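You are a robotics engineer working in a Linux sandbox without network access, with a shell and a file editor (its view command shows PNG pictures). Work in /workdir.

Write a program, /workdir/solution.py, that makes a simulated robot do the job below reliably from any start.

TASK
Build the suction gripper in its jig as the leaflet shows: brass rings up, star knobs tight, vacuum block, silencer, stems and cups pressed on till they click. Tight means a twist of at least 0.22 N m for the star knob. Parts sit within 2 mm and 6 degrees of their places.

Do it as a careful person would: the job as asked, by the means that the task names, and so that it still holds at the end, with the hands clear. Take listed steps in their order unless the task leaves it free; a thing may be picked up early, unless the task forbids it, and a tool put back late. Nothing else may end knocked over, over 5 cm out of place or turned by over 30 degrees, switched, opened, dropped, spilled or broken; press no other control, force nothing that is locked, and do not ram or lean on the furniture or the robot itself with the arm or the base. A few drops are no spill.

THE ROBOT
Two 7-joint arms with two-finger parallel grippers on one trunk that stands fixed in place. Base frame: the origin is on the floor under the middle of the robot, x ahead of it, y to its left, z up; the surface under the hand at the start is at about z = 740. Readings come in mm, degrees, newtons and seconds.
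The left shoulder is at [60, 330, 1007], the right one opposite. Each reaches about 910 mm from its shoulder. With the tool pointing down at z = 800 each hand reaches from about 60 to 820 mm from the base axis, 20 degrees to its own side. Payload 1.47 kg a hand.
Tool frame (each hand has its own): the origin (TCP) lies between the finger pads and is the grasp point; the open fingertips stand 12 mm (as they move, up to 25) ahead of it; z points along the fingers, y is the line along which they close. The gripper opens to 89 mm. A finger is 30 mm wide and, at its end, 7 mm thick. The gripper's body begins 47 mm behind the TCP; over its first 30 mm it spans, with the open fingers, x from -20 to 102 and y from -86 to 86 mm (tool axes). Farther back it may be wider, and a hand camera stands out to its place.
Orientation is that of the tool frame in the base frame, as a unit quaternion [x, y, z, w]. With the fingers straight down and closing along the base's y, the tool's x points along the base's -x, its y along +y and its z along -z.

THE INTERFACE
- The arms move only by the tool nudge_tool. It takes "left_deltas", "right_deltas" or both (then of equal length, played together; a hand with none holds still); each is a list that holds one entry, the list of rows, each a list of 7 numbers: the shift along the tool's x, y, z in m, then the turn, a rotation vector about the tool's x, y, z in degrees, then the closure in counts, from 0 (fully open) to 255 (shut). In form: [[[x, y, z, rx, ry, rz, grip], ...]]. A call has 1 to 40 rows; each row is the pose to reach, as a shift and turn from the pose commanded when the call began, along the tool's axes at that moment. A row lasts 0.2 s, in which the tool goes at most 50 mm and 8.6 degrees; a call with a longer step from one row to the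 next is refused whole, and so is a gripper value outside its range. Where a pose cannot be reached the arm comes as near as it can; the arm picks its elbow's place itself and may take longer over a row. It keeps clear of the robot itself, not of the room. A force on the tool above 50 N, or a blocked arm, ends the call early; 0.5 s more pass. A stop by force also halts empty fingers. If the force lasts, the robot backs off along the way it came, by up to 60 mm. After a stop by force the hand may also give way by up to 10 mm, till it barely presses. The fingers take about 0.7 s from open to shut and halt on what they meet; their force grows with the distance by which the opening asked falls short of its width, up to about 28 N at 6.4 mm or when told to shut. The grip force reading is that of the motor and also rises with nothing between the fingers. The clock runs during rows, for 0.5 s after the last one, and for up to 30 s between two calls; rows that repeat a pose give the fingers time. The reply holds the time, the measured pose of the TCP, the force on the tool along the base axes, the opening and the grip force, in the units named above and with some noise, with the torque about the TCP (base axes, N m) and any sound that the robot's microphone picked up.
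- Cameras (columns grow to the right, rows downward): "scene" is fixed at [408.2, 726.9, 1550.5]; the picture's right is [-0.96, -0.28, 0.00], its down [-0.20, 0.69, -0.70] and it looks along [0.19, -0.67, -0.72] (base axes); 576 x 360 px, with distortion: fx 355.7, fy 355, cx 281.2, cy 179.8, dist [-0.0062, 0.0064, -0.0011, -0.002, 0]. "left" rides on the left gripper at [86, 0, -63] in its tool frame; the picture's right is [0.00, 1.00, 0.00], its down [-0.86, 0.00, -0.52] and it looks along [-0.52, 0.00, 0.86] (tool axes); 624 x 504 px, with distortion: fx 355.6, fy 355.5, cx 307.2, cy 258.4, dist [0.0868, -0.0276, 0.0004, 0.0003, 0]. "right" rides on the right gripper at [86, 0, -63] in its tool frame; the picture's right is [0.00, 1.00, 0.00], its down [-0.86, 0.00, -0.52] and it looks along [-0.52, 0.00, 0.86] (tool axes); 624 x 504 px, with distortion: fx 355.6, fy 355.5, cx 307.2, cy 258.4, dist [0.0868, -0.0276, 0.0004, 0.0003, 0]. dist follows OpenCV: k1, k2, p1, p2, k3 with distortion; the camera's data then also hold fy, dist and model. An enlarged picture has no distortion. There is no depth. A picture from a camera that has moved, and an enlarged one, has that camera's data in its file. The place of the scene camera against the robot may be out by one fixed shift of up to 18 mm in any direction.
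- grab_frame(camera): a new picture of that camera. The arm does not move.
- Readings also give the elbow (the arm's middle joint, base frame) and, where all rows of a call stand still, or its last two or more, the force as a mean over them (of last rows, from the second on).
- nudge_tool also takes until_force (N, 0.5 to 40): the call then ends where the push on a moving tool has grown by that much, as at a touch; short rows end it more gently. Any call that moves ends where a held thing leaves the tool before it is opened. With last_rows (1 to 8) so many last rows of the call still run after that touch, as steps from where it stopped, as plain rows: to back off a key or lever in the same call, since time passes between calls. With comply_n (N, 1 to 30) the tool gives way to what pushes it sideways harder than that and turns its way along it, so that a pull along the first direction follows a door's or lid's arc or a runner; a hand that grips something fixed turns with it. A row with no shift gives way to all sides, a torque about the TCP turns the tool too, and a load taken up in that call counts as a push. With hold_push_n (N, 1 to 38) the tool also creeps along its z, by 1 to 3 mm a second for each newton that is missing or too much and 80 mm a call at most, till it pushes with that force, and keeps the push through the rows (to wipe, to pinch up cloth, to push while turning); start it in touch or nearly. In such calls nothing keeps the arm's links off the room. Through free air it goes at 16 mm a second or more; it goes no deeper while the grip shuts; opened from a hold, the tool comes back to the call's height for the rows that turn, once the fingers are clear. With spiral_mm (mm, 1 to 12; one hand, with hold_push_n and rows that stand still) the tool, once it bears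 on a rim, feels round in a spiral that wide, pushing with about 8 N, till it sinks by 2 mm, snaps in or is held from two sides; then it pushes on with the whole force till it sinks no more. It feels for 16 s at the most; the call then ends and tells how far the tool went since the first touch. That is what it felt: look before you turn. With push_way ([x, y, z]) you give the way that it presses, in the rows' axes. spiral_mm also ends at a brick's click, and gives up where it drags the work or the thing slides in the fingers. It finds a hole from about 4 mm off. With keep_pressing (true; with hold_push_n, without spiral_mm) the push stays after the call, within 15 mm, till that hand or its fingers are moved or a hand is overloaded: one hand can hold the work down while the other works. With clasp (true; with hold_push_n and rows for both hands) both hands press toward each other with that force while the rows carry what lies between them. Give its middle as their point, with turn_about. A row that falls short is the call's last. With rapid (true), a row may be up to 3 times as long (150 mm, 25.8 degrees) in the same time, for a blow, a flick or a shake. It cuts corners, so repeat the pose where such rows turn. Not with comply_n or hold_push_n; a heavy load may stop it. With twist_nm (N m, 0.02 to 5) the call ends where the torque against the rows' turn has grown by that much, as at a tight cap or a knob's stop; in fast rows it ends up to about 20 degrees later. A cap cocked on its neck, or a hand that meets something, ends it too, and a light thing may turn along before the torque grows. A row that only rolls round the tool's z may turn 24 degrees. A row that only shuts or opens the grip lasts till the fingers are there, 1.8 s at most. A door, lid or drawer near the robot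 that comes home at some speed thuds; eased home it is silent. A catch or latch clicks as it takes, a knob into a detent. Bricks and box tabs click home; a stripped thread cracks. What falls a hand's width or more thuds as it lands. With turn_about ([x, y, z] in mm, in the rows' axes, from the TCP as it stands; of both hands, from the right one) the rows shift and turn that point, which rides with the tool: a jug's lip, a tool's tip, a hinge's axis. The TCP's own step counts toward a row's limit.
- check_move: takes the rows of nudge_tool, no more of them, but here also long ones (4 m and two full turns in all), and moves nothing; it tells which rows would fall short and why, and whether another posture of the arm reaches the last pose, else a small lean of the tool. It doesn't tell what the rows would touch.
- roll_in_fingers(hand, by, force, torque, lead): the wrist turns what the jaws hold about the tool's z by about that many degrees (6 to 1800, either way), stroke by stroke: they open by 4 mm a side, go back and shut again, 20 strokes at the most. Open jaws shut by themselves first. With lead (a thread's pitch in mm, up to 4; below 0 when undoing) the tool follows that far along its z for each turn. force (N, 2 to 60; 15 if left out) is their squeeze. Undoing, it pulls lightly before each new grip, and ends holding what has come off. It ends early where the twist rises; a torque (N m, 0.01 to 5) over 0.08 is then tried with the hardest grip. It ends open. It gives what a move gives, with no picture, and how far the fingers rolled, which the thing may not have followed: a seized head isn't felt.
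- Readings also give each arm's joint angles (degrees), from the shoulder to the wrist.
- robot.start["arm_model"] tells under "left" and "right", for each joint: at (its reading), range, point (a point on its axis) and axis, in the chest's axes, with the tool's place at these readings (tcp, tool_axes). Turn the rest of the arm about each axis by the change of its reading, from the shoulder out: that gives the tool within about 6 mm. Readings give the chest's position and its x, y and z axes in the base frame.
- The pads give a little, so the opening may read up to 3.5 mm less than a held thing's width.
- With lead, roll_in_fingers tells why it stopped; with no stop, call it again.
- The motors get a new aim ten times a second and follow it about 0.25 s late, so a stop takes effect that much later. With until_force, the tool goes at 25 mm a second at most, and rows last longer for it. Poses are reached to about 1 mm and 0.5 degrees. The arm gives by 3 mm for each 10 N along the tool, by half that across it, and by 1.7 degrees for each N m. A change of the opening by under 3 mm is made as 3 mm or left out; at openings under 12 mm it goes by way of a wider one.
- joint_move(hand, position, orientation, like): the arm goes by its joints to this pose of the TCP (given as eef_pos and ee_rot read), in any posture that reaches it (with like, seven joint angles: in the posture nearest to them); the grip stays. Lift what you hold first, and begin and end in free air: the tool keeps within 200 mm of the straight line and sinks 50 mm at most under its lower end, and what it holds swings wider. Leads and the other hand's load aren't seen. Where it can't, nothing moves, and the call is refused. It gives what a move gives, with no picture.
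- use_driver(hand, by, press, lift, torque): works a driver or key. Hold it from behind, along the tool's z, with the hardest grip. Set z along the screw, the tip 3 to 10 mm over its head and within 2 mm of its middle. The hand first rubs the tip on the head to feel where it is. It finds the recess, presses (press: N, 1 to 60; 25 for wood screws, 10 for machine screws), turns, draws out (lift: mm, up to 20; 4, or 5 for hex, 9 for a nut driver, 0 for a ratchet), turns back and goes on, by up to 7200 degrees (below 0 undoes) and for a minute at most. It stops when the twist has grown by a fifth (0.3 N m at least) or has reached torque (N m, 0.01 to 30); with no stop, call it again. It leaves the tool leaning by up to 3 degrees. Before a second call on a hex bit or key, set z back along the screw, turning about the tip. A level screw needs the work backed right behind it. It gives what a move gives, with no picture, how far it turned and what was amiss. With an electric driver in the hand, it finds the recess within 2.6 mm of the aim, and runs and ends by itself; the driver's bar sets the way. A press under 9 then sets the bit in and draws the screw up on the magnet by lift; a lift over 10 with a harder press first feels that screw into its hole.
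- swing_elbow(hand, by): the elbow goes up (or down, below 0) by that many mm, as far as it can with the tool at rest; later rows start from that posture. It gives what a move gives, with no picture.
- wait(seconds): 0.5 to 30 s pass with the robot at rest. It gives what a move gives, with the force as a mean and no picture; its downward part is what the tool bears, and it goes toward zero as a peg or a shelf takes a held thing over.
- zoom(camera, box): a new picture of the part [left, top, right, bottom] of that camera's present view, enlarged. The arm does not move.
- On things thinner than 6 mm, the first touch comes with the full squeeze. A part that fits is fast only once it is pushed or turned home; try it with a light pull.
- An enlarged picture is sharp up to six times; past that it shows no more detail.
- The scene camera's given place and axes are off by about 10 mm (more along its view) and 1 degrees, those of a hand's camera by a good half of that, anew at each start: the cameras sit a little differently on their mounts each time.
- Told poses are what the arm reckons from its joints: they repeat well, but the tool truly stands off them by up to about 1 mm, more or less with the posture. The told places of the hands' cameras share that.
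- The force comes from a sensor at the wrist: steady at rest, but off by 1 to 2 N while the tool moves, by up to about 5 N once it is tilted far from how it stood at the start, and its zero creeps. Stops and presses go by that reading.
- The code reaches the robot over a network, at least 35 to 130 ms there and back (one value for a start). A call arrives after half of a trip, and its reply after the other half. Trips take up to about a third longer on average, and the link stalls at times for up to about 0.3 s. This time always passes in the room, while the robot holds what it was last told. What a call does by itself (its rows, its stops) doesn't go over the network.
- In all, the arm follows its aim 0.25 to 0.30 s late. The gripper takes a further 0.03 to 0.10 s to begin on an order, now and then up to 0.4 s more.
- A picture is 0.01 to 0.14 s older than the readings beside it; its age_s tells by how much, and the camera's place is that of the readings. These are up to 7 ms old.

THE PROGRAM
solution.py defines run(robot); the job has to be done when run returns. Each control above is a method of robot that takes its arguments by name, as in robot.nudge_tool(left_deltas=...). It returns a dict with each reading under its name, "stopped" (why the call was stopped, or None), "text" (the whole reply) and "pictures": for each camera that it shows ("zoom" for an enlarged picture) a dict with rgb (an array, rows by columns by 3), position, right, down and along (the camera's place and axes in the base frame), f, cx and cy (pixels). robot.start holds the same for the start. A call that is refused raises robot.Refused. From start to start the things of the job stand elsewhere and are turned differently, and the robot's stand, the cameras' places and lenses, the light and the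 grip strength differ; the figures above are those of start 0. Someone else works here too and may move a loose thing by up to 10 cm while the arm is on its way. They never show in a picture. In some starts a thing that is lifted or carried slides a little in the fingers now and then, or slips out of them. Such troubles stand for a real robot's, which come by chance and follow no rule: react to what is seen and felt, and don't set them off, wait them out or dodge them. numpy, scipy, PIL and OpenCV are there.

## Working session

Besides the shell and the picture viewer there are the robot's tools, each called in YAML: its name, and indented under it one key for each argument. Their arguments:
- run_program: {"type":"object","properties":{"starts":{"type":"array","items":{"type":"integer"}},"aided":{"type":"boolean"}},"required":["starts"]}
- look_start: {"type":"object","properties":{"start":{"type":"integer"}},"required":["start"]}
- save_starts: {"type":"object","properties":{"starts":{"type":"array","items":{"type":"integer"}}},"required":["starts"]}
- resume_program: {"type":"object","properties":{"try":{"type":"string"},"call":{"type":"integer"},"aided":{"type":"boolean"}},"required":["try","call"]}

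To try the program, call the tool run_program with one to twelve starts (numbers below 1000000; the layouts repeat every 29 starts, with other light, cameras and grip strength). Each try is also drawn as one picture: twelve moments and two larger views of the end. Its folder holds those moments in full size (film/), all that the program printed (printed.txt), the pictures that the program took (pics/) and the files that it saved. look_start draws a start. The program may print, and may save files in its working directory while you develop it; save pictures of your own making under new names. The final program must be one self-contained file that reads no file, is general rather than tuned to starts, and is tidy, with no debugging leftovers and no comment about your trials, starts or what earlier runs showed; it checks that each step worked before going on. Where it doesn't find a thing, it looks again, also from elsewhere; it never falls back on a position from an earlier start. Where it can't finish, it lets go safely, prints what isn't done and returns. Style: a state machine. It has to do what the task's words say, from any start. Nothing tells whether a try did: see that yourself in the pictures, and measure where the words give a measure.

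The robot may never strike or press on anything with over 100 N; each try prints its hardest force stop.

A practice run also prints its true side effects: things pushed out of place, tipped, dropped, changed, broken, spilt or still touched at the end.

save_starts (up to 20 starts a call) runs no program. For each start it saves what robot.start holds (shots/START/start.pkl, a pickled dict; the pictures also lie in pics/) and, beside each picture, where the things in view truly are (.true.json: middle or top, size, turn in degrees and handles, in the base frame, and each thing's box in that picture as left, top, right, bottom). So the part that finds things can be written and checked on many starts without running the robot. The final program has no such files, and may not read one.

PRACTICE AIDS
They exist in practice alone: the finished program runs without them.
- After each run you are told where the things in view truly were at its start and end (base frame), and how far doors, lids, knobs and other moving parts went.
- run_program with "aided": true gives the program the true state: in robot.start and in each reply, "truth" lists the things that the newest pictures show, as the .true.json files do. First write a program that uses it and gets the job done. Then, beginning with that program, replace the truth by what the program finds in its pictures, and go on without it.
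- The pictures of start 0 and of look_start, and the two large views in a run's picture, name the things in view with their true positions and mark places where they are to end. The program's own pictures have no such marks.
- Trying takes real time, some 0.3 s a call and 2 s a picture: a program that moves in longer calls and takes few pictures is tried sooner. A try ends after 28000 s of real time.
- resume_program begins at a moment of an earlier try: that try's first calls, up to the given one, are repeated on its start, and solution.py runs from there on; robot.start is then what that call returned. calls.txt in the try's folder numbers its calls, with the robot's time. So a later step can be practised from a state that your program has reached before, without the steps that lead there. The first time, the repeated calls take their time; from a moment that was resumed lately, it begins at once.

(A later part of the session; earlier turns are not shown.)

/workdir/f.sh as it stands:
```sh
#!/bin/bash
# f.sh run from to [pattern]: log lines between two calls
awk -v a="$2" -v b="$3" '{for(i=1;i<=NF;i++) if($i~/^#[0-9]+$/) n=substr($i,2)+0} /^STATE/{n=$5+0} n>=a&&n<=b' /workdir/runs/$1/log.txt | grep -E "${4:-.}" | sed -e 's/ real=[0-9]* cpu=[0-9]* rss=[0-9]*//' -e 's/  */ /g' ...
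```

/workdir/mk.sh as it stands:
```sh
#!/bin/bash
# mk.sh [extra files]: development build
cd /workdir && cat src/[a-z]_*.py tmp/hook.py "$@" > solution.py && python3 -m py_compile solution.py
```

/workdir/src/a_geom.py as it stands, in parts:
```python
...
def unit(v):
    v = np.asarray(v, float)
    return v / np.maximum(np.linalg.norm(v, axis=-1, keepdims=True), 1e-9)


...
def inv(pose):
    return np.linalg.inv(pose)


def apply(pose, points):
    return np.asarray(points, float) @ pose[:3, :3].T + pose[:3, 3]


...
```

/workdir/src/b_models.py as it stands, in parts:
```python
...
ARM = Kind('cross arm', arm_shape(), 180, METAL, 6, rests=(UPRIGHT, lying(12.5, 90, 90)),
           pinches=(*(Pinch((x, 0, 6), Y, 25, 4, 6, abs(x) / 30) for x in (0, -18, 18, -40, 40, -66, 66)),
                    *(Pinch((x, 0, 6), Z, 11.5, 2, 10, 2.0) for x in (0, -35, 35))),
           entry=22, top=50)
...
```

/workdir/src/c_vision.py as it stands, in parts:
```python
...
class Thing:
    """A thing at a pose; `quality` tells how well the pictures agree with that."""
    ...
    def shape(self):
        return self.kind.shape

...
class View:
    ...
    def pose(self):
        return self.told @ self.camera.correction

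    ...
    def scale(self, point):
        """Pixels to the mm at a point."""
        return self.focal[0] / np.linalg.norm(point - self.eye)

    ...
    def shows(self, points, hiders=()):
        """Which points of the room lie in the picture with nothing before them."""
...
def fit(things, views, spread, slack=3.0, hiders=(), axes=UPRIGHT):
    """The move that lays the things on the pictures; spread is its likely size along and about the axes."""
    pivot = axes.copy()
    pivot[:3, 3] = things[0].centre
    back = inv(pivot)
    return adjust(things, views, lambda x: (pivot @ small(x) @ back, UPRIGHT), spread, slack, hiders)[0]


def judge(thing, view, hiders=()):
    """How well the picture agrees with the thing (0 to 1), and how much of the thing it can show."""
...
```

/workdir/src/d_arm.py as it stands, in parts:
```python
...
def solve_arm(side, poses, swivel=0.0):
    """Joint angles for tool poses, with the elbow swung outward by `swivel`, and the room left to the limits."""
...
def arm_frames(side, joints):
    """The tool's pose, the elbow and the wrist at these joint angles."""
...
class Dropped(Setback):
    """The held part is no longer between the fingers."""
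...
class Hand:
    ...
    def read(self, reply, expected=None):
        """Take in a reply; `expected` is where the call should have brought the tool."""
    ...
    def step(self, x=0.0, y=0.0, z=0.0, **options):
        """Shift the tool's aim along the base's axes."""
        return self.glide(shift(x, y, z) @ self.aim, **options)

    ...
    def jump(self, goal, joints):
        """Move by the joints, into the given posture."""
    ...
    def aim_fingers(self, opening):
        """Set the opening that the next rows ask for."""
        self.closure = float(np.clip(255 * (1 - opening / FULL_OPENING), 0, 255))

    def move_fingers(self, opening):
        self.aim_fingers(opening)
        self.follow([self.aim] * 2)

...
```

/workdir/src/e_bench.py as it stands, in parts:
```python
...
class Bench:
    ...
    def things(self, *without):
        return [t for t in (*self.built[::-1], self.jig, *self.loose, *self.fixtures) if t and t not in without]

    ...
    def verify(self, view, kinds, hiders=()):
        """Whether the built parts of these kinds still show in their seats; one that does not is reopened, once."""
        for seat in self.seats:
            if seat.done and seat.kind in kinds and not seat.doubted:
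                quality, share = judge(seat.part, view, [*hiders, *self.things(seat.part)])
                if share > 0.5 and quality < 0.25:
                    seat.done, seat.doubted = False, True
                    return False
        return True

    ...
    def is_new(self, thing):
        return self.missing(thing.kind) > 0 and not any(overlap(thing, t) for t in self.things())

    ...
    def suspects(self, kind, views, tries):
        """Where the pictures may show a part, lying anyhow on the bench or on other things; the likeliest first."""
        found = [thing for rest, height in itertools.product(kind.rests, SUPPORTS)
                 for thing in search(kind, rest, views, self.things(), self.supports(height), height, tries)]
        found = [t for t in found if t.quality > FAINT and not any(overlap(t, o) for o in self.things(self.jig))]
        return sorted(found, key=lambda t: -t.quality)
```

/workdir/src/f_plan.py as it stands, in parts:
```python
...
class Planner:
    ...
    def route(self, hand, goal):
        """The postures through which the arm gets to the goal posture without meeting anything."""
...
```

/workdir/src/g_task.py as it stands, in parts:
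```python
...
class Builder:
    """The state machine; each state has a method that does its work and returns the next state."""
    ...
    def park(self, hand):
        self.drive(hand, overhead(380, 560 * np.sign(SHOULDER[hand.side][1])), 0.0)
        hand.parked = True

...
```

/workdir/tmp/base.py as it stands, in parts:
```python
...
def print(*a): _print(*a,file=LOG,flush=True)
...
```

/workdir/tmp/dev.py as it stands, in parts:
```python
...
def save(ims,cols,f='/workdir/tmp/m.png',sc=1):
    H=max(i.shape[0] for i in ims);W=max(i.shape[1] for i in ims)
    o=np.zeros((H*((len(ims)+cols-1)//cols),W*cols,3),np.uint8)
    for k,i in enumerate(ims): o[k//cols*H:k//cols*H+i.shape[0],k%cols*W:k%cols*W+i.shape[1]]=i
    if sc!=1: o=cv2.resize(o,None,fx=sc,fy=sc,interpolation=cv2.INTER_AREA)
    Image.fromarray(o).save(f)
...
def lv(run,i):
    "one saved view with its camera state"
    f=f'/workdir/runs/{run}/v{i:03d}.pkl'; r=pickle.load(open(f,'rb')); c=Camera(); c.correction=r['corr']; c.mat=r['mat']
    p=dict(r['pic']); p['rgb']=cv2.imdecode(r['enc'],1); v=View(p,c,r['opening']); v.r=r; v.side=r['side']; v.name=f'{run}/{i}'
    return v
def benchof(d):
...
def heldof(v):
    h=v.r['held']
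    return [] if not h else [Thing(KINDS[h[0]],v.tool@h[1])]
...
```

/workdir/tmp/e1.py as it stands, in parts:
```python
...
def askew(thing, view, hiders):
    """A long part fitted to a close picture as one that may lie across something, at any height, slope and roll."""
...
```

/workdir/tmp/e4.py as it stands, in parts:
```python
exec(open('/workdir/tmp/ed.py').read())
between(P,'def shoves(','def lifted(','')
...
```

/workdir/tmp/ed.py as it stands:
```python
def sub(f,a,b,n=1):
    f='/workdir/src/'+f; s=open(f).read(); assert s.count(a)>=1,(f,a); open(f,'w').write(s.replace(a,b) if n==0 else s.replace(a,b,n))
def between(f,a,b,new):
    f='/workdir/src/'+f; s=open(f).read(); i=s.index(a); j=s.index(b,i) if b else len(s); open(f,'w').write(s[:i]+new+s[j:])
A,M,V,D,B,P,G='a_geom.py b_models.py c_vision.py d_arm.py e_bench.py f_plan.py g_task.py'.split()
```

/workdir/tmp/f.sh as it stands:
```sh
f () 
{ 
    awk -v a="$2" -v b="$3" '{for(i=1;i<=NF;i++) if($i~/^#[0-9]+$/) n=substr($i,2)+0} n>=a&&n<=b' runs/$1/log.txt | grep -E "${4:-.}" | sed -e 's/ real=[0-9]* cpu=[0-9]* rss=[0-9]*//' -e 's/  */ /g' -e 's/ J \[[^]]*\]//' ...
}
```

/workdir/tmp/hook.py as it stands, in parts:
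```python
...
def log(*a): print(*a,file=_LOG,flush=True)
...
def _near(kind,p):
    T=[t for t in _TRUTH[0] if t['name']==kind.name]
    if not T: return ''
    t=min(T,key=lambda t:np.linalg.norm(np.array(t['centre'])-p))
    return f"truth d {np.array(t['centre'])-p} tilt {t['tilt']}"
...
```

View /workdir/tmp/m.png

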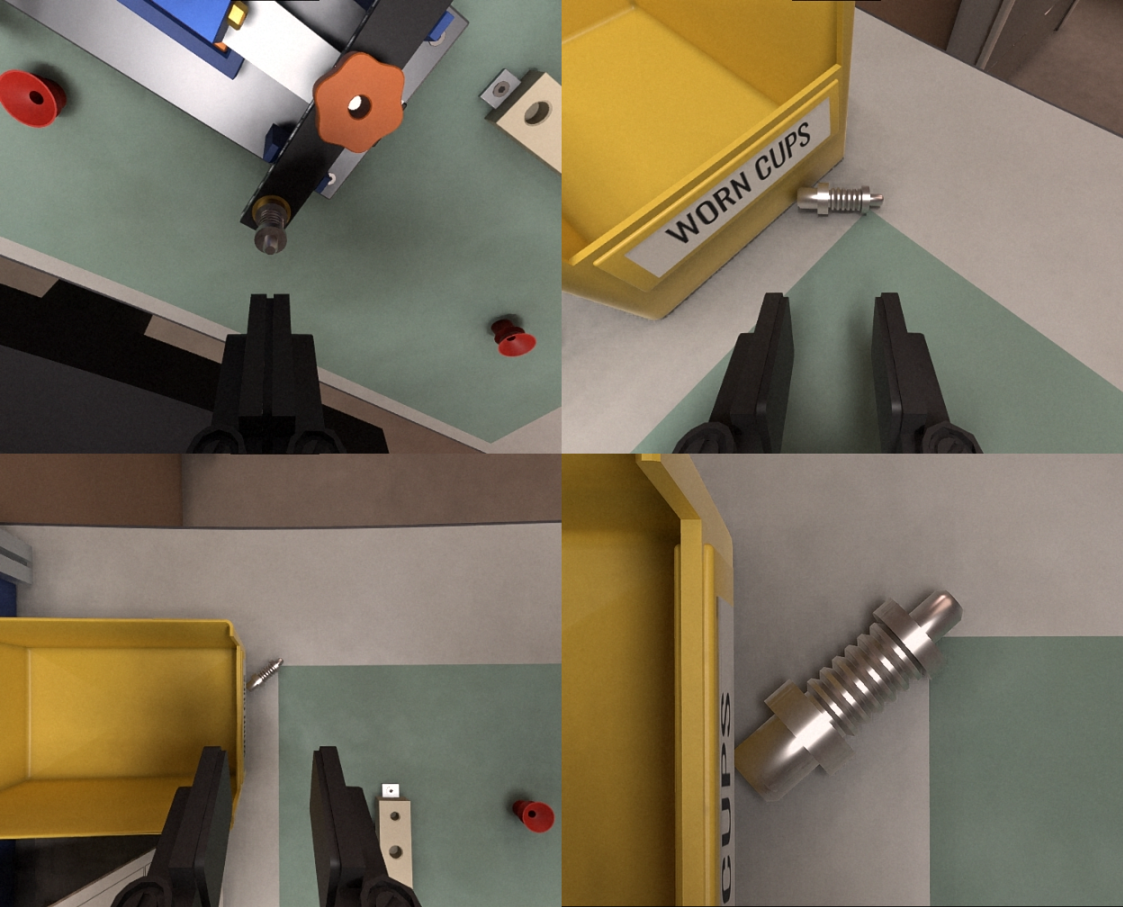

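```bash
cd /workdir; W=150 ./f.sh 040_start43 18 40 | head -36; cat > tmp/t2.py <<'E'
exec(open('/workdir/tmp/dev.py').read())
save([lv('040_start43',i).rgb for i in (7,8,9,10,11,12)],3,sc=0.8)
E
python3 tmp/t2.py
```

```text
 941.2 #18 r pick [ 653.3 -534.8 819.3] err [-0.1 0. 0. ] F [ 0.1 -0.2 0.2] op 15.5 
STATE insert t=941.2 call 18 
 942.8 #19 r drive [ 652.9 -534.5 969. ] err [-0.4 -0.5 -0.1] F [ 0.1 -0.3 0.3] op 15.5 
 945.7 #20 r drive [ 432.3 95.2 1050.6] err [-0.1 0.2 0.2] F [ 0. -0.4 -0.2] op 15.5 
 946.7 #21 r drive [432.6 94.8 900.9] err [ 0.1 -0.4 0.1] F [ 0.8 -0.4 -0.5] op 15.5 
 948.2 #22 r insert [432.8 94.9 865.8] err [ 0.3 -0.3 -0.5] F [0.3 0. 0.1] op 15.5 
 view 7 right 
 view 8 right zoom
 HELD cup stem shift [ 0.3 0.2 -0.5] turn [0.2 0.9 0.2] q 1.00 
 DRIFT [-0.74, 0.97, 0.9, 0.27, 0.16, -0.36] q 0.84 beam [-0.5 0.1 0. 0. -0. 0. ]
 950.1 #25 r sinks_in [433.5 96.3 848.2] err [ 0.4 0.1 -0.2] F [0.2 0. 0.1] op 15.5 
 952.3 #26 r sinks_in [432.2 97.4 838. ] err [-0.9 1.2 4.1] F [-0.1 0. 0.7] op 15.5: TOUCH
 953.5 #27 r bear_down [432.1 97.7 837.9] err [-0. 0.3 1.7] F [-0.8 -1. 4.7] op 15.5 
 954.7 #28 r bear_down [432. 97.6 837.9] err [0.4 0.7 3.1] F [-0.6 -0.5 5.8] op 15.5 
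 956.0 #29 r bear_down [431.9 97.7 837.8] err [0.4 0.6 1.7] F [-1.4 -1.6 9.3] op 15.5 
 957.2 #30 r bear_down [432.4 97.6 838.1] err [-0.3 -0.7 -3.8] F [-0.7 0.2 1.6] op 15.5 
 BEAR limit 8 peak 9 calls 4 clicked False
 SINK cup stem True h 2.7 [-0.7 1.4]
 958.4 #31 r move_fingers [432.6 97.5 838.1] err [ 0.2 -0.1 0. ] F [ 0.3 -0.3 0.5] op 28.3 
 959.8 #32 r let_go [432.4 96.9 893.5] err [-0.1 -0.7 0.4] F [ 0.2 -0.1 0.4] op 28.3 
STATE inspect t=959.8 call 32 
 963.3 #33 r drive [450.8 84.7 967.9] err [-0.6 0.5 0.6] F [ 0.1 -0.4 -0.2] op 28.3 
 964.4 #34 r drive [451. 84.2 907.2] err [-0.5 -0.1 -0.3] F [ 0.2 -0.3 0.1] op 28.3 
 965.8 #35 r move_fingers [451. 84.3 907.3] err [-0.4 0. -0.1] F [ 0.4 -0.2 0.1] op 0.0 
 view 9 right 
 view 10 right zoom
 DRIFT [-0.56, 0.57, 1.32, 0.4, -0.11, -0.24] q 0.79 beam [-0.5 0.1 0. 0. -0. -0.1]
 SEATED q 0.26 
STATE search t=965.8 call 37 
 968.5 #38 r drive [ 451.6 125.8 1001.1] err [ 0.1 -0.2 -0.4] F [ 0.1 -0.5 -0.2] op 0.0 
 view 11 right 
 view 12 right zoom
 CONFIRM suction cup GONE q 0.66 moved 0.0 
 view 13 right zoom
 view 14 right zoom
 view 15 right zoom
```

View /workdir/tmp/m.png

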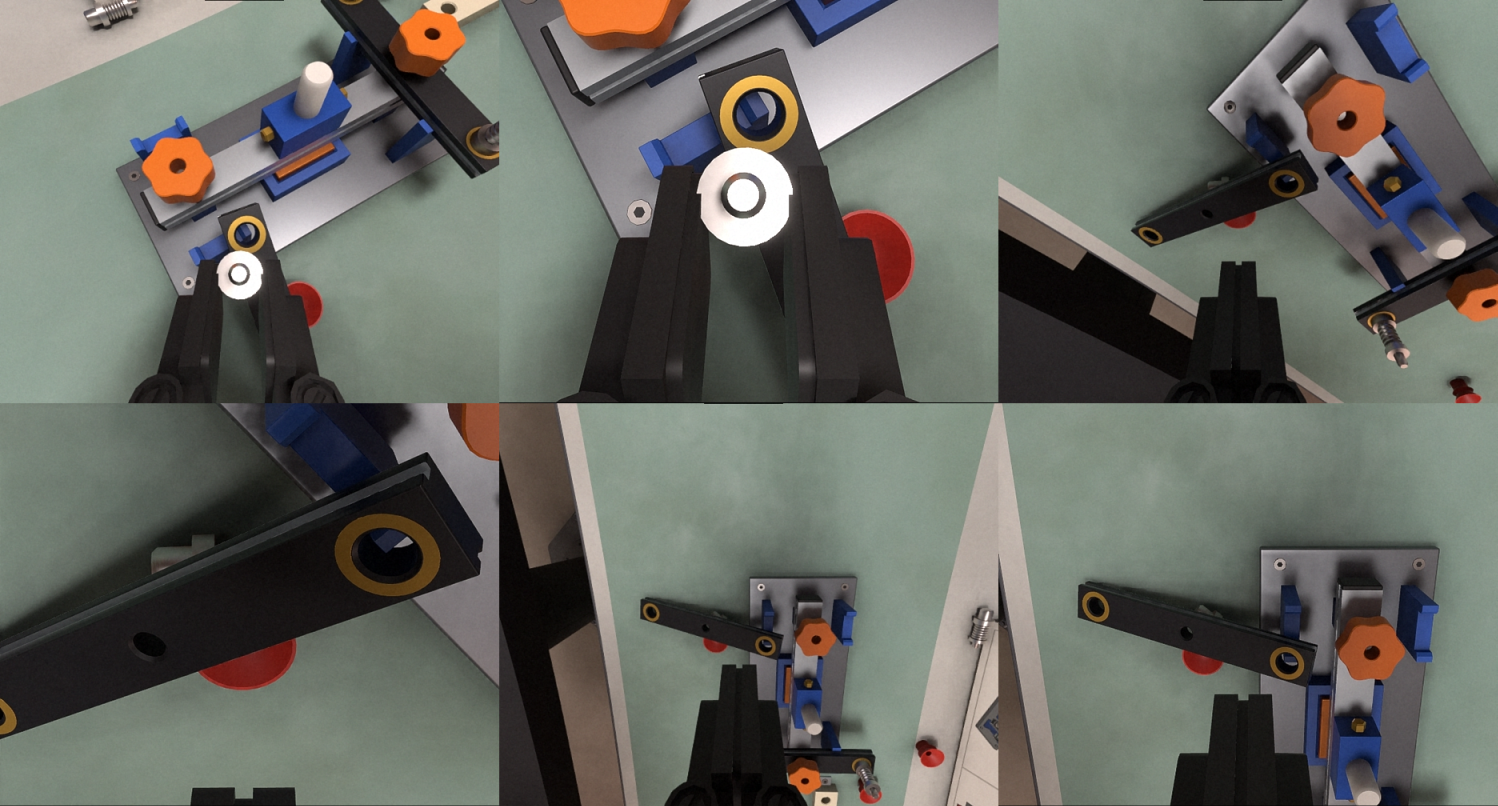

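```bash
cd /workdir; cat > tmp/t2.py <<'E'
exec(open('/workdir/tmp/dev.py').read())
run='040_start43'
for i in (7,8,9):
    v=lv(run,i); B=benchof(v.r['bench'])
    print(i,[(s.kind.name,np.round(judge(s.part,v,heldof(v)+B.things(s.part)),2).tolist()) for s in B.seats[:3]])
# the leaning arm, in every pair of search pictures that shows it
import re
L=open(f'runs/{run}/log.txt').read(); n=0
for a,b in re.findall(r'view (\d+) \w+ \n\s+view (\d+) \w+ zoom',L):
    v=lv(run,int(b)); c=np.array([410,62,774.])
    if not 1.5<v.scale(c)<2.4 or not v.shows(np.array([c,c+(70,0,20),c-(70,0,20)])).all(): continue
    w=lv(run,int(a)); B=benchof(v.r['bench']); B.seats[2].part=None; t0=time.time()
    S=B.suspects(ARM,[w,v],4); S=[s for s in S if np.linalg.norm(s.centre-c)<60]
    if S:
        sc=v.scale; v.scale=lambda p:max(sc(p),1.76); t=askew(S[0],v,B.things())
        print(b,len(S),'%.2f'%S[0].quality,'->',t.centre,t.pose[:3,2],'%.2f'%t.quality,B.is_new(t),'%.0fs'%(time.time()-t0),flush=True)
    else: print(b,'none')
    n+=1
    if n>9: break
E
python3 tmp/t2.py
cat > tmp/r2.py <<'E'
# what verify sees of the beam and arms in good runs
exec(open('/workdir/tmp/dev.py').read())
import re
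R=[]
for d in sorted(glob.glob('/workdir/runs/036_start*'))[:4]:
    run=os.path.basename(d)
    for blk in open(d+'/log.txt').read().split('STATE '):
        n=[int(x) for x in re.findall(r'view (\d+)',blk)]
        if blk.startswith('insert') and n:
            v=lv(run,n[0]); B=benchof(lv(run,n[-1]+1).r['bench'])
            for s in B.seats[:3]:
                if s.done:
                    hid=heldof(v)+B.things(s.part); t=Thing(s.kind,fit([s.part],[v],(1,1,1,.2,.2,.2),2.0,hid)@s.part.pose); R.append((s.kind is ARM,*judge(t,v,hid)))
R=np.array(R)
for k in (0,1):
  for lo,hi in ((.15,.3),(.3,.5),(.5,1.1)):
    m=(R[:,0]==k)&(R[:,2]>lo)&(R[:,2]<=hi); print('arm' if k else 'beam',lo,m.sum(),np.percentile(R[m,1],[0,5,50]) if m.any() else '')
E
python3 tmp/r2.py
```

```text
7 [('main beam', [0.74, 0.48]), ('cross arm', [0.8, 0.48]), ('cross arm', [0.1, 0.44])]
8 [('main beam', [0.97, 0.12]), ('cross arm', [0.0, 0.0]), ('cross arm', [0.16, 0.18])]
9 [('main beam', [0.74, 0.32]), ('cross arm', [0.73, 0.37]), ('cross arm', [0.18, 0.47])]
12 6 0.59 -> [411.77  78.23 774.14] [-0.33 -0.02  0.94] 0.90 True 16s
19 4 0.55 -> [424.21  79.52 772.81] [ 0.16  0.35 -0.92] 0.71 True 14s
25 6 0.58 -> [412.31  78.39 773.7 ] [-0.33 -0.01  0.94] 0.92 True 16s
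38 5 0.52 -> [412.11  61.61 774.3 ] [-0.33  0.14  0.93] 0.97 True 11s
41 4 0.25 -> [425.71  61.46 761.46] [ 0.2  -0.07 -0.98] 0.52 True 13s
43 3 0.59 -> [411.9   62.38 774.24] [-0.35  0.08  0.94] 0.84 True 14s
54 4 0.54 -> [412.08  61.53 774.64] [-0.34  0.07  0.94] 0.96 True 11s
69 3 0.51 -> [411.43  63.09 771.45] [-0.32 -0.06  0.95] 0.88 True 15s
73 3 0.57 -> [412.24  62.02 774.09] [-0.34 -0.04  0.94] 0.96 True 14s
157 4 0.57 -> [412.16  62.99 774.16] [-0.3  -0.25  0.92] 0.79 True 14s
beam 0.15 10 [0.76 0.78 0.93]
beam 0.3 10 [0.77 0.79 0.88]
beam 0.5 11 [0.84 0.84 0.89]
arm 0.15 11 [0.27 0.33 0.89]
arm 0.3 43 [0.37 0.83 0.92]
arm 0.5 11 [0.83 0.84 0.88]
```

```bash
cd /workdir; python3 - <<'E'
exec(open('/workdir/tmp/ed.py').read())
sub(B,"if share > 0.5 and quality < 0.25:","if share > 0.3 and quality < 0.25:")
E
cat > tmp/stress.py <<'E'

# ---- practice only: let go of parts in mid-carry, to exercise the recovery
_RNG=[None]; _DROPS={}
_ODDS={'main beam':.6,'cross arm':.45,'star knob':.45,'vacuum block':.5,'silencer':.5,'cup stem':.3,'suction cup':.3}
_ins=Builder.insert
def _insert(self):
    hand,leave=self.hand,self.carry.leave; kind=hand.held.kind
    if _RNG[0] is None: _RNG[0]=np.random.default_rng(int(abs(self.robot.start['left_eef_pos'][0]*977+self.robot.start['right_eef_pos'][1]*131)))
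    rng=_RNG[0]
    if self.seat in _DROPS or rng.random()>_ODDS[kind.name]:
        _DROPS[self.seat]=1; return _ins(self)
    _DROPS[self.seat]=1; u=rng.uniform(0.05,1.1); self.touch=leave.pose
    for o in self.hands:
        if o is not hand and not o.parked: self.park(o)
    goal=solve_arm(hand.side,leave.before,leave.swivel)[0][0]; legs=[hand.joints,*self.planner.route(hand,goal)]
    s=min(u,1)*(len(legs)-1); k=min(int(s),len(legs)-2); q=legs[k]+(legs[k+1]-legs[k])*(s-k)
    for j in legs[1:k+1]+[q]: hand.jump(arm_frames(hand.side,j)[0],j)
    way=(leave.before-hand.pose)[:3,3]*[1,1,0]; way=unit(way)*min(np.linalg.norm(way),45)
    held=hand.held; hand.held=None; hand.aim_fingers(min(hand.opening+14,88)); hand.step(*way,speed=200); hand.move_fingers(0); hand.held=held
    log('  LETGO',kind.name,'u %.2f'%u,'at',apply(inv(self.bench.jig.pose)@hand.pose@held.offset,kind.shape.centre))
    raise Dropped('let go on purpose')
Builder.insert=_insert
_fu=Builder.follow_up
def _follow(self,hand,views,kind):
    n=len(self.bench.loose); _fu(self,hand,views,kind)
    for t in self.bench.loose[n:]: log('  GOT',t.kind.name,apply(inv(self.bench.jig.pose),t.centre),'up %.2f q %.2f'%(t.pose[2,2],t.quality),_near(t.kind,t.centre))
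Builder.follow_up=_follow
CAP=1150
E
./mk.sh tmp/stress.py; mkdir -p old/src_041; cp src/*.py old/src_041/
```

```text
(no output)
```

run_program:
  starts: [1,2,3,4,5,6]
  aided: true

```text
start 1: the program ran to its end; ended at 1641 s after 804 calls; force stops 0; side effects: none; picture: runs/041_start1/film.png
truly, at the start (base frame, mm): main beam middle [360.0, 133.0, 769.0], turned -140.0 degrees; cross arm middle [453.0, 296.0, 746.0], turned -94.0 degrees; cross arm middle [578.0, 354.0, 746.0], turned 8.0 degrees; cup stem middle [579.0, -356.0, 749.0], turned -91.0 degrees; suction cup middle [551.0, 118.0, 751.0], turned 114.0 degrees; cup stem middle [278.0, 2.0, 749.0], turned -171.0 degrees; suction cup middle [600.0, -113.0, 751.0], turned 63.0 degrees; star knob middle [537.0, 489.0, 751.0], turned 61.0 degrees; cup stem middle [660.0, -146.0, 749.0], turned -177.0 degrees; suction cup middle [421.0, -183.0, 751.0], turned 35.0 degrees; cup stem middle [437.0, -277.0, 749.0], turned 173.0 degrees; suction cup middle [285.0, -223.0, 751.0], turned 90.0 degrees; star knob middle [315.0, 274.0, 751.0], turned 104.0 degrees; vacuum block middle [360.0, -155.0, 752.0], turned -85.0 degrees; silencer middle [584.0, -12.0, 748.0], turned -139.0 degrees; gripper leaflet middle [748.0, 146.0, 873.0], turned -92.0 degrees
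truly, at the end (base frame, mm): main beam middle [470.0, 50.0, 783.0], turned -90.0 degrees; cross arm middle [470.0, -35.0, 796.0], turned 90.0 degrees; cross arm middle [470.0, 135.0, 796.0], turned -90.0 degrees; cup stem middle [400.0, 135.0, 815.0], turned 49.0 degrees; suction cup middle [400.0, -35.0, 842.0], turned 169.0 degrees; cup stem middle [540.0, 135.0, 815.0], turned 87.0 degrees; suction cup middle [400.0, 135.0, 842.0], turned -98.0 degrees; star knob middle [470.0, 135.0, 813.0], turned 90.0 degrees; cup stem middle [400.0, -35.0, 815.0], turned 131.0 degrees; suction cup middle [540.0, -35.0, 842.0], turned 36.0 degrees; cup stem middle [540.0, -35.0, 815.0], turned -102.0 degrees; suction cup middle [540.0, 135.0, 842.0], turned 89.0 degrees; star knob middle [470.0, -35.0, 813.0], turned 69.0 degrees; vacuum block middle [470.0, 50.0, 802.0], turned -90.0 degrees; silencer middle [470.0, 50.0, 823.0], turned 173.0 degrees
The suction gripper is built.

start 2: the program ran to its end; ended at 2579 s after 894 calls; force stops 0; side effects: none; picture: runs/041_start2/film.png
truly, at the start (base frame, mm): main beam middle [287.0, 124.0, 769.0], turned -102.0 degrees; cross arm middle [583.0, 82.0, 746.0], turned 175.0 degrees; cross arm middle [441.0, 339.0, 746.0], turned 5.0 degrees; cup stem middle [420.0, -364.0, 749.0], turned -159.0 degrees; suction cup middle [597.0, -176.0, 751.0], turned -100.0 degrees; cup stem middle [352.0, -256.0, 749.0], turned 147.0 degrees; suction cup middle [345.0, -348.0, 751.0], turned -62.0 degrees; star knob middle [577.0, 435.0, 751.0], turned 1.0 degrees; cup stem middle [273.0, -248.0, 749.0], turned -117.0 degrees; suction cup middle [593.0, -364.0, 751.0], turned 151.0 degrees; cup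 stem middle [493.0, -201.0, 749.0], turned 143.0 degrees; suction cup middle [307.0, -141.0, 751.0], turned 146.0 degrees; star knob middle [372.0, 361.0, 751.0], turned -175.0 degrees; vacuum block middle [325.0, -66.0, 752.0], turned 20.0 degrees; silencer middle [414.0, -430.0, 748.0], turned -117.0 degrees
truly, at the end (base frame, mm): main beam middle [470.0, -50.0, 783.0], turned -89.0 degrees; cross arm middle [535.0, -42.0, 772.0], turned -143.0 degrees; cross arm middle [470.0, -135.0, 796.0], turned 90.0 degrees; cup stem middle [420.0, -364.0, 749.0], turned -159.0 degrees; suction cup middle [597.0, -176.0, 751.0], turned -100.0 degrees; cup stem middle [352.0, -256.0, 749.0], turned 147.0 degrees; suction cup middle [345.0, -348.0, 751.0], turned -62.0 degrees; star knob middle [577.0, 435.0, 751.0], turned 1.0 degrees; cup stem middle [273.0, -248.0, 749.0], turned -117.0 degrees; suction cup middle [593.0, -364.0, 751.0], turned 151.0 degrees; cup stem middle [445.0, -248.0, 749.0], turned -78.0 degrees; suction cup middle [307.0, -141.0, 751.0], turned 146.0 degrees; star knob middle [372.0, 361.0, 751.0], turned -175.0 degrees; vacuum block middle [324.0, -66.0, 752.0], turned 20.0 degrees; silencer middle [414.0, -430.0, 748.0], turned -117.0 degrees
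Not done: cross arm, star knob, star knob, vacuum block, silencer, cup stem, cup stem, cup stem, cup stem, suction cup, suction cup, suction cup, suction cup

start 3: the program ran to its end; ended at 3212 s after 1153 calls; force stops 0; side effects: none; picture: runs/041_start3/film.png
truly, at the start (base frame, mm): main beam middle [438.0, -61.0, 769.0], turned -106.0 degrees; cross arm middle [530.0, -34.0, 746.0], turned 171.0 degrees; cross arm middle [724.0, 300.0, 746.0], turned -145.0 degrees; cup stem middle [584.0, -354.0, 749.0], turned -98.0 degrees; suction cup middle [497.0, -431.0, 751.0], turned 79.0 degrees; cup stem middle [765.0, -100.0, 749.0], turned -18.0 degrees; suction cup middle [536.0, -257.0, 751.0], turned -121.0 degrees; star knob middle [764.0, 22.0, 751.0], turned -32.0 degrees; cup stem middle [462.0, -256.0, 749.0], turned -143.0 degrees; suction cup middle [435.0, -329.0, 751.0], turned -72.0 degrees; cup stem middle [506.0, -333.0, 749.0], turned -117.0 degrees; suction cup middle [751.0, -194.0, 751.0], turned 146.0 degrees; star knob middle [520.0, 337.0, 751.0], turned -105.0 degrees; vacuum block middle [611.0, -544.0, 752.0], turned 92.0 degrees; silencer middle [705.0, -385.0, 748.0], turned 34.0 degrees
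truly, at the end (base frame, mm): main beam middle [620.0, -100.0, 783.0], turned 90.0 degrees; cross arm middle [620.0, -15.0, 796.0], turned -90.0 degrees; cross arm middle [620.0, -185.0, 796.0], turned -90.0 degrees; cup stem middle [584.0, -354.0, 749.0], turned -98.0 degrees; suction cup middle [497.0, -431.0, 751.0], turned 79.0 degrees; cup stem middle [753.0, -87.0, 749.0], turned -12.0 degrees; suction cup middle [536.0, -257.0, 751.0], turned -121.0 degrees; star knob middle [620.0, -185.0, 813.0], turned -107.0 degrees; cup stem middle [462.0, -256.0, 749.0], turned -143.0 degrees; suction cup middle [435.0, -329.0, 751.0], turned -72.0 degrees; cup stem middle [506.0, -333.0, 749.0], turned -117.0 degrees; suction cup middle [752.0, -267.0, 751.0], turned 146.0 degrees; star knob middle [620.0, -15.0, 813.0], turned 12.0 degrees
Not done: silencer, cup stem, cup stem, cup stem, cup stem, suction cup, suction cup, suction cup, suction cup

start 4: the program ran to its end; ended at 896 s after 309 calls; force stops 0; side effects: none; picture: runs/041_start4/film.png
truly, at the start (base frame, mm): main beam middle [329.0, 245.0, 769.0], turned -78.0 degrees; cross arm middle [464.0, 98.0, 746.0], turned -90.0 degrees; cross arm middle [609.0, 226.0, 746.0], turned 49.0 degrees; cup stem middle [557.0, -395.0, 749.0], turned 120.0 degrees; suction cup middle [300.0, 8.0, 751.0], turned 122.0 degrees; cup stem middle [309.0, -215.0, 749.0], turned -85.0 degrees; suction cup middle [337.0, -111.0, 751.0], turned 130.0 degrees; star knob middle [488.0, 234.0, 751.0], turned 120.0 degrees; cup stem middle [372.0, -439.0, 749.0], turned -150.0 degrees; suction cup middle [312.0, -490.0, 751.0], turned -146.0 degrees; cup stem middle [314.0, -316.0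, 749.0], turned -110.0 degrees; suction cup middle [576.0, -505.0, 751.0], turned 25.0 degrees; star knob middle [567.0, -87.0, 751.0], turned -2.0 degrees; vacuum block middle [403.0, -290.0, 752.0], turned -85.0 degrees; silencer middle [473.0, -458.0, 748.0], turned -54.0 degrees
truly, at the end (base frame, mm): main beam middle [470.0, -100.0, 783.0], turned -91.0 degrees; cross arm middle [534.0, -98.0, 762.0], turned 0.0 degrees; cross arm middle [468.0, -185.0, 796.0], turned 90.0 degrees; cup stem middle [557.0, -395.0, 749.0], turned 120.0 degrees; suction cup middle [300.0, 8.0, 751.0], turned 122.0 degrees; cup stem middle [309.0, -215.0, 749.0], turned -85.0 degrees; suction cup middle [337.0, -111.0, 751.0], turned 130.0 degrees; star knob middle [501.0, 332.0, 751.0], turned 90.0 degrees; cup stem middle [372.0, -439.0, 749.0], turned -150.0 degrees; suction cup middle [312.0, -490.0, 751.0], turned -146.0 degrees; cup stem middle [314.0, -316.0, 749.0], turned -110.0 degrees; suction cup middle [576.0, -505.0, 751.0], turned 25.0 degrees; star knob middle [571.0, -89.0, 751.0], turned -3.0 degrees; vacuum block middle [403.0, -290.0, 752.0], turned -85.0 degrees; silencer middle [473.0, -458.0, 748.0], turned -54.0 degrees
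Not done: cross arm, star knob, star knob, vacuum block, silencer, cup stem, cup stem, cup stem, cup stem, suction cup, suction cup, suction cup, suction cup

start 5: the program ran to its end; ended at 2324 s after 1029 calls; force stops 0; side effects: none; picture: runs/041_start5/film.png
truly, at the start (base frame, mm): main beam middle [367.0, 403.0, 769.0], turned -80.0 degrees; cross arm middle [695.0, 229.0, 746.0], turned 154.0 degrees; cross arm middle [497.0, 366.0, 746.0], turned 124.0 degrees; cup stem middle [452.0, -372.0, 749.0], turned -125.0 degrees; suction cup middle [537.0, -282.0, 751.0], turned -103.0 degrees; cup stem middle [545.0, -199.0, 749.0], turned -69.0 degrees; suction cup middle [705.0, -173.0, 751.0], turned 48.0 degrees; star knob middle [391.0, 186.0, 751.0], turned -136.0 degrees; cup stem middle [679.0, -46.0, 749.0], turned -73.0 degrees; suction cup middle [712.0, 48.0, 751.0], turned -64.0 degrees; cup stem middle [393.0, -5.0, 749.0], turned -153.0 degrees; suction cup middle [428.0, -91.0, 751.0], turned 28.0 degrees; star knob middle [464.0, 525.0, 751.0], turned -172.0 degrees; vacuum block middle [685.0, -275.0, 752.0], turned -17.0 degrees; silencer middle [516.0, -349.0, 748.0], turned -30.0 degrees
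truly, at the end (base frame, mm): main beam middle [570.0, 50.0, 783.0], turned 90.0 degrees; cross arm middle [570.0, -35.0, 796.0], turned -90.0 degrees; cross arm middle [570.0, 135.0, 796.0], turned 90.0 degrees; cup stem middle [500.0, -35.0, 815.0], turned 142.0 degrees; suction cup middle [500.0, -35.0, 842.0], turned -102.0 degrees; cup stem middle [640.0, 135.0, 815.0], turned -75.0 degrees; suction cup middle [640.0, -35.0, 842.0], turned 49.0 degrees; star knob middle [570.0, -35.0, 813.0], turned -164.0 degrees; cup stem middle [500.0, 135.0, 815.0], turned 49.0 degrees; suction cup middle [640.0, 135.0, 842.0], turned -70.0 degrees; cup stem middle [640.0, -35.0, 815.0], turned -93.0 degrees; suction cup middle [500.0, 135.0, 842.0], turned -55.0 degrees; star knob middle [571.0, 135.0, 813.0], turned 132.0 degrees; vacuum block middle [570.0, 50.0, 802.0], turned -90.0 degrees; silencer middle [570.0, 50.0, 823.0], turned 165.0 degrees
The suction gripper is built.

start 6: the program ran to its end; ended at 1537 s after 776 calls; force stops 0; side effects: none; picture: runs/041_start6/film.png
truly, at the start (base frame, mm): main beam middle [373.0, 161.0, 769.0], turned 91.0 degrees; cross arm middle [537.0, 413.0, 746.0], turned -62.0 degrees; cross arm middle [551.0, 269.0, 746.0], turned -129.0 degrees; cup stem middle [492.0, -141.0, 749.0], turned 137.0 degrees; suction cup middle [452.0, 22.0, 751.0], turned -174.0 degrees; cup stem middle [659.0, 44.0, 749.0], turned 104.0 degrees; suction cup middle [477.0, -267.0, 751.0], turned 45.0 degrees; star knob middle [470.0, 111.0, 751.0], turned 152.0 degrees; cup stem middle [669.0, -152.0, 749.0], turned -162.0 degrees; suction cup middle [463.0, -45.0, 751.0], turned 14.0 degrees; cup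 stem middle [399.0, -296.0, 749.0], turned -129.0 degrees; suction cup middle [683.0, -395.0, 751.0], turned -73.0 degrees; star knob middle [663.0, 157.0, 751.0], turned 121.0 degrees; vacuum block middle [679.0, -488.0, 752.0], turned 27.0 degrees; silencer middle [668.0, -74.0, 748.0], turned 30.0 degrees; gripper leaflet middle [816.0, -137.0, 873.0], turned -90.0 degrees
truly, at the end (base frame, mm): main beam middle [570.0, -50.0, 783.0], turned -90.0 degrees; cross arm middle [571.0, 35.0, 796.0], turned -90.0 degrees; cross arm middle [569.0, -135.0, 796.0], turned -90.0 degrees; cup stem middle [639.0, -135.0, 815.0], turned -116.0 degrees; suction cup middle [641.0, 35.0, 842.0], turned -173.0 degrees; cup stem middle [641.0, 35.0, 815.0], turned -9.0 degrees; suction cup middle [499.0, -135.0, 842.0], turned 45.0 degrees; star knob middle [570.0, -135.0, 813.0], turned 133.0 degrees; cup stem middle [499.0, -135.0, 815.0], turned -110.0 degrees; suction cup middle [639.0, -135.0, 842.0], turned 20.0 degrees; cup stem middle [501.0, 35.0, 815.0], turned 148.0 degrees; suction cup middle [501.0, 35.0, 842.0], turned -73.0 degrees; star knob middle [570.0, 35.0, 813.0], turned 69.0 degrees; vacuum block middle [570.0, -50.0, 802.0], turned 90.0 degrees; silencer middle [570.0, -50.0, 823.0], turned 175.0 degrees
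The suction gripper is built.
```

```bash
cd /workdir && ./dg.sh 041 2>&1 | cut -c1-220 | head -60; cat sh.sh f.sh dg.sh; ls runs 2>/dev/null | tail -8; ls
```

```text
041_start1 finish t=1635.3 call 803 real=2259 cpu=253 rss=379 
   ev T:silencer@63 S@112 heard:thud S@185 T:knob@189 heard:thud S@295 S@478 T:stem@482 heard:thud S@552 S@556 tight:cup@700 [cup@709 DROP] S@717 S@722 T:cup@730
   h -0.2 -1.3 -0.3 0.2 0.1 -0.2 0.7 -1.1 -0.6 -1.0 -1.1 -0.3 -0.1 XX2.4 -0.3  | N 18 13 23 17 17 17 33 18 s11! 22 30
041_start2 finish t=2575.4 call 893 real=3577 cpu=1377 rss=387 
   ev heard:thud S@56 T:stem@82 S@110 gone@135 S@141 T:arm@145 T:arm@149 T:arm@153 T:arm@157 T:arm@161 T:arm@165 T:arm@169 T:arm@173 T:arm@177 T:arm@181 T:arm@185 T:arm@189 T:arm@193 T:arm@197 T:arm@201 T:arm@205 T:arm@2
   h -0.1 -1.5  | N 
041_start3 finish t=3190.9 call 1152 real=4904 cpu=2034 rss=384 
   ev {main beam: 1} S@60 heard:thud S@97 S@140 S@230 T:knob@234 gone@286 S@291 S@308 S@312 T:cup@320 T:stem@333 T:block@346 T:block@350 tight:block@350 heard:thud [block@359 DROP] S@362 T:silencer@409 S@439 gone@444 S@4
   h -0.4 -1.0 0.2 0.4 1.2 0.2  | N 0! 22
041_start4 finish t=884.5 call 308 real=1310 cpu=538 rss=376 
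   ev S@56 T:knob@60 T:beam@74 S@120 S@144 T:arm@148 T:arm@153 T:arm@157 S@161 S@165 T:arm@169 T:arm@173 T:arm@177 T:arm@181 T:arm@186 S@190 T:arm@194 T:arm@198 T:arm@203 T:arm@207 T:arm@212 gone@217 S@221 T:arm@225 T:ar
   h -0.1 0.2  | N 
041_start5 finish t=2320.5 call 1028 real=3474 cpu=908 rss=379 
   ev {main beam: 1} S@78 T:beam@82 T:stem@119 heard:thud S@256 gone@256 T:block@261 T:stem@503 heard:thud S@623 T:cup@717 T:cup@732 gone@749 S@754 T:cup@758 gone@773 S@778 T:cup@782 gone@797 S@802 T:cup@806 T:cup@819 go
   h -0.1 -1.4 -0.1 -0.1 0.1 -0.2 XX0.3 -1.0 -0.3 -1.0 -0.5 0.1 X0.7 -0.5 XX-0.2  | N 31 16 13 14 21 s2! 21 21 30 18 26
041_start6 finish t=1533.5 call 775 real=2146 cpu=246 rss=377 
   ev S@55 S@59 T:stem@90 T:stem@103 T:stem@116 [arm@131 the fingers met something on their way t] S@139 S@156 heard:thud S@332 T:silencer@336 S@418 S@458 S@555
   h 0.8 -1.2 -0.1 -0.0 0.9 -0.5 X0.6 -0.4 -0.9 0.1 0.4 -1.0 0.4 -0.4  | N 23 26 22 13 15 25 21 29 22 22
#!/bin/bash
grep -E "${2:-^STATE (pick|recover|search)|SETBACK|CONFIRM|HELD|SINK|BEAR|MISFIT|PUT|CRASH}" /workdir/runs/$1/log.txt | sed -e 's/ real=.*rss=[0-9]*//' -e 's/  */ /g' -e 's/suction //g' -e 's/ sw [-0-9]*//g' -e 's/ least 1.0//' | cut -c1-${W:-150}
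#!/bin/bash
# f.sh run from to [pattern]: log lines between two calls
awk -v a="$2" -v b="$3" '{for(i=1;i<=NF;i++) if($i~/^#[0-9]+$/) n=substr($i,2)+0} /^STATE/{n=$5+0} n>=a&&n<=b' /workdir/runs/$1/log.txt | grep -E "${4:-.}" | sed -e 's/ real=[0-9]* cpu=[0-9]* rss=[0-9]*//' -e 's/  */ /g' -e 's/ J \[[^]]*\]//' -e 's/; the commanded pose is now the measured one//' -e 's/ stopped in row [0-9]* ([a-z]* hand)//' | cut -c1-${W:-190}
#!/bin/bash
# dg.sh runprefix : one-screen digest of each start
for d in /workdir/runs/$1*; do python3 - $d <<'P'
import sys,re
L=open(sys.argv[1]+'/log.txt').read().split('\n'); ev=[]; sink=[]; bear=[]; last=''; k=''; n=0
for l in L:
    if l.startswith('STATE'): last=l; c=re.search(r'call (\d+)',l).group(1)
    if l.startswith('STATE pick'):
        k=re.search(r'(\w+) [lr] at',l).group(1)
        if 'SPOT' in l: ev.append(f'T:{k}@{c}')
        if 'least -1.5' in l: ev.append(f'tight:{k}@{c}')
    if l.startswith('SETBACK'): ev.append(f'[{k}@{c} {l[8:].split(chr(39))[1][:40] if chr(39) in l else l[:60]}]'.replace('a part slipped out of the fingers','DROP').replace('the fingers did not close on the part as','EMPTY'))
    if l.startswith(('CRASH','CAPPED')): ev.append(l[:200])
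    if 'GONE' in l: ev.append(f'gone@{c}')
    if l.startswith('STATE search'):
        n+=1
        if n>1: ev.append(f'S@{c}')
    if l.startswith('  FOUND {') and not l.startswith('  FOUND {}'): ev.append(re.search(r'\{.*\}',l).group(0).replace("'",''))
    if l.startswith('  SINK'): sink.append(re.search(r'h (\S+)',l).group(1)+' ' if 'True' in l else 'X')
    if l.startswith('  BEAR'): bear.append(('s' if 'limit 8' in l else '')+l.split()[4]+('' if 'True' in l else '!'))
    if 'thud' in l or 'crack' in l: ev.append('heard:'+('thud' if 'thud' in l else 'crack'))
    if 'force on the tool' in l and '50' in l.split('force on the tool')[1][:30]: ev.append(f'FORCE@{c}')
print(sys.argv[1].split('/')[-1],last[6:64]); print('   ev',' '.join(ev)[:900]); print('   h',''.join(sink),'| N',' '.join(bear))
P
done
039_start38
040_start43
041_start1
041_start2
041_start3
041_start4
041_start5
041_start6
__pycache__
cl.sh
dg.sh
f.sh
lg.sh
log.txt
mk.sh
old
pics
runs
sh.sh
shots
solution.py
src
start0
tmp
```

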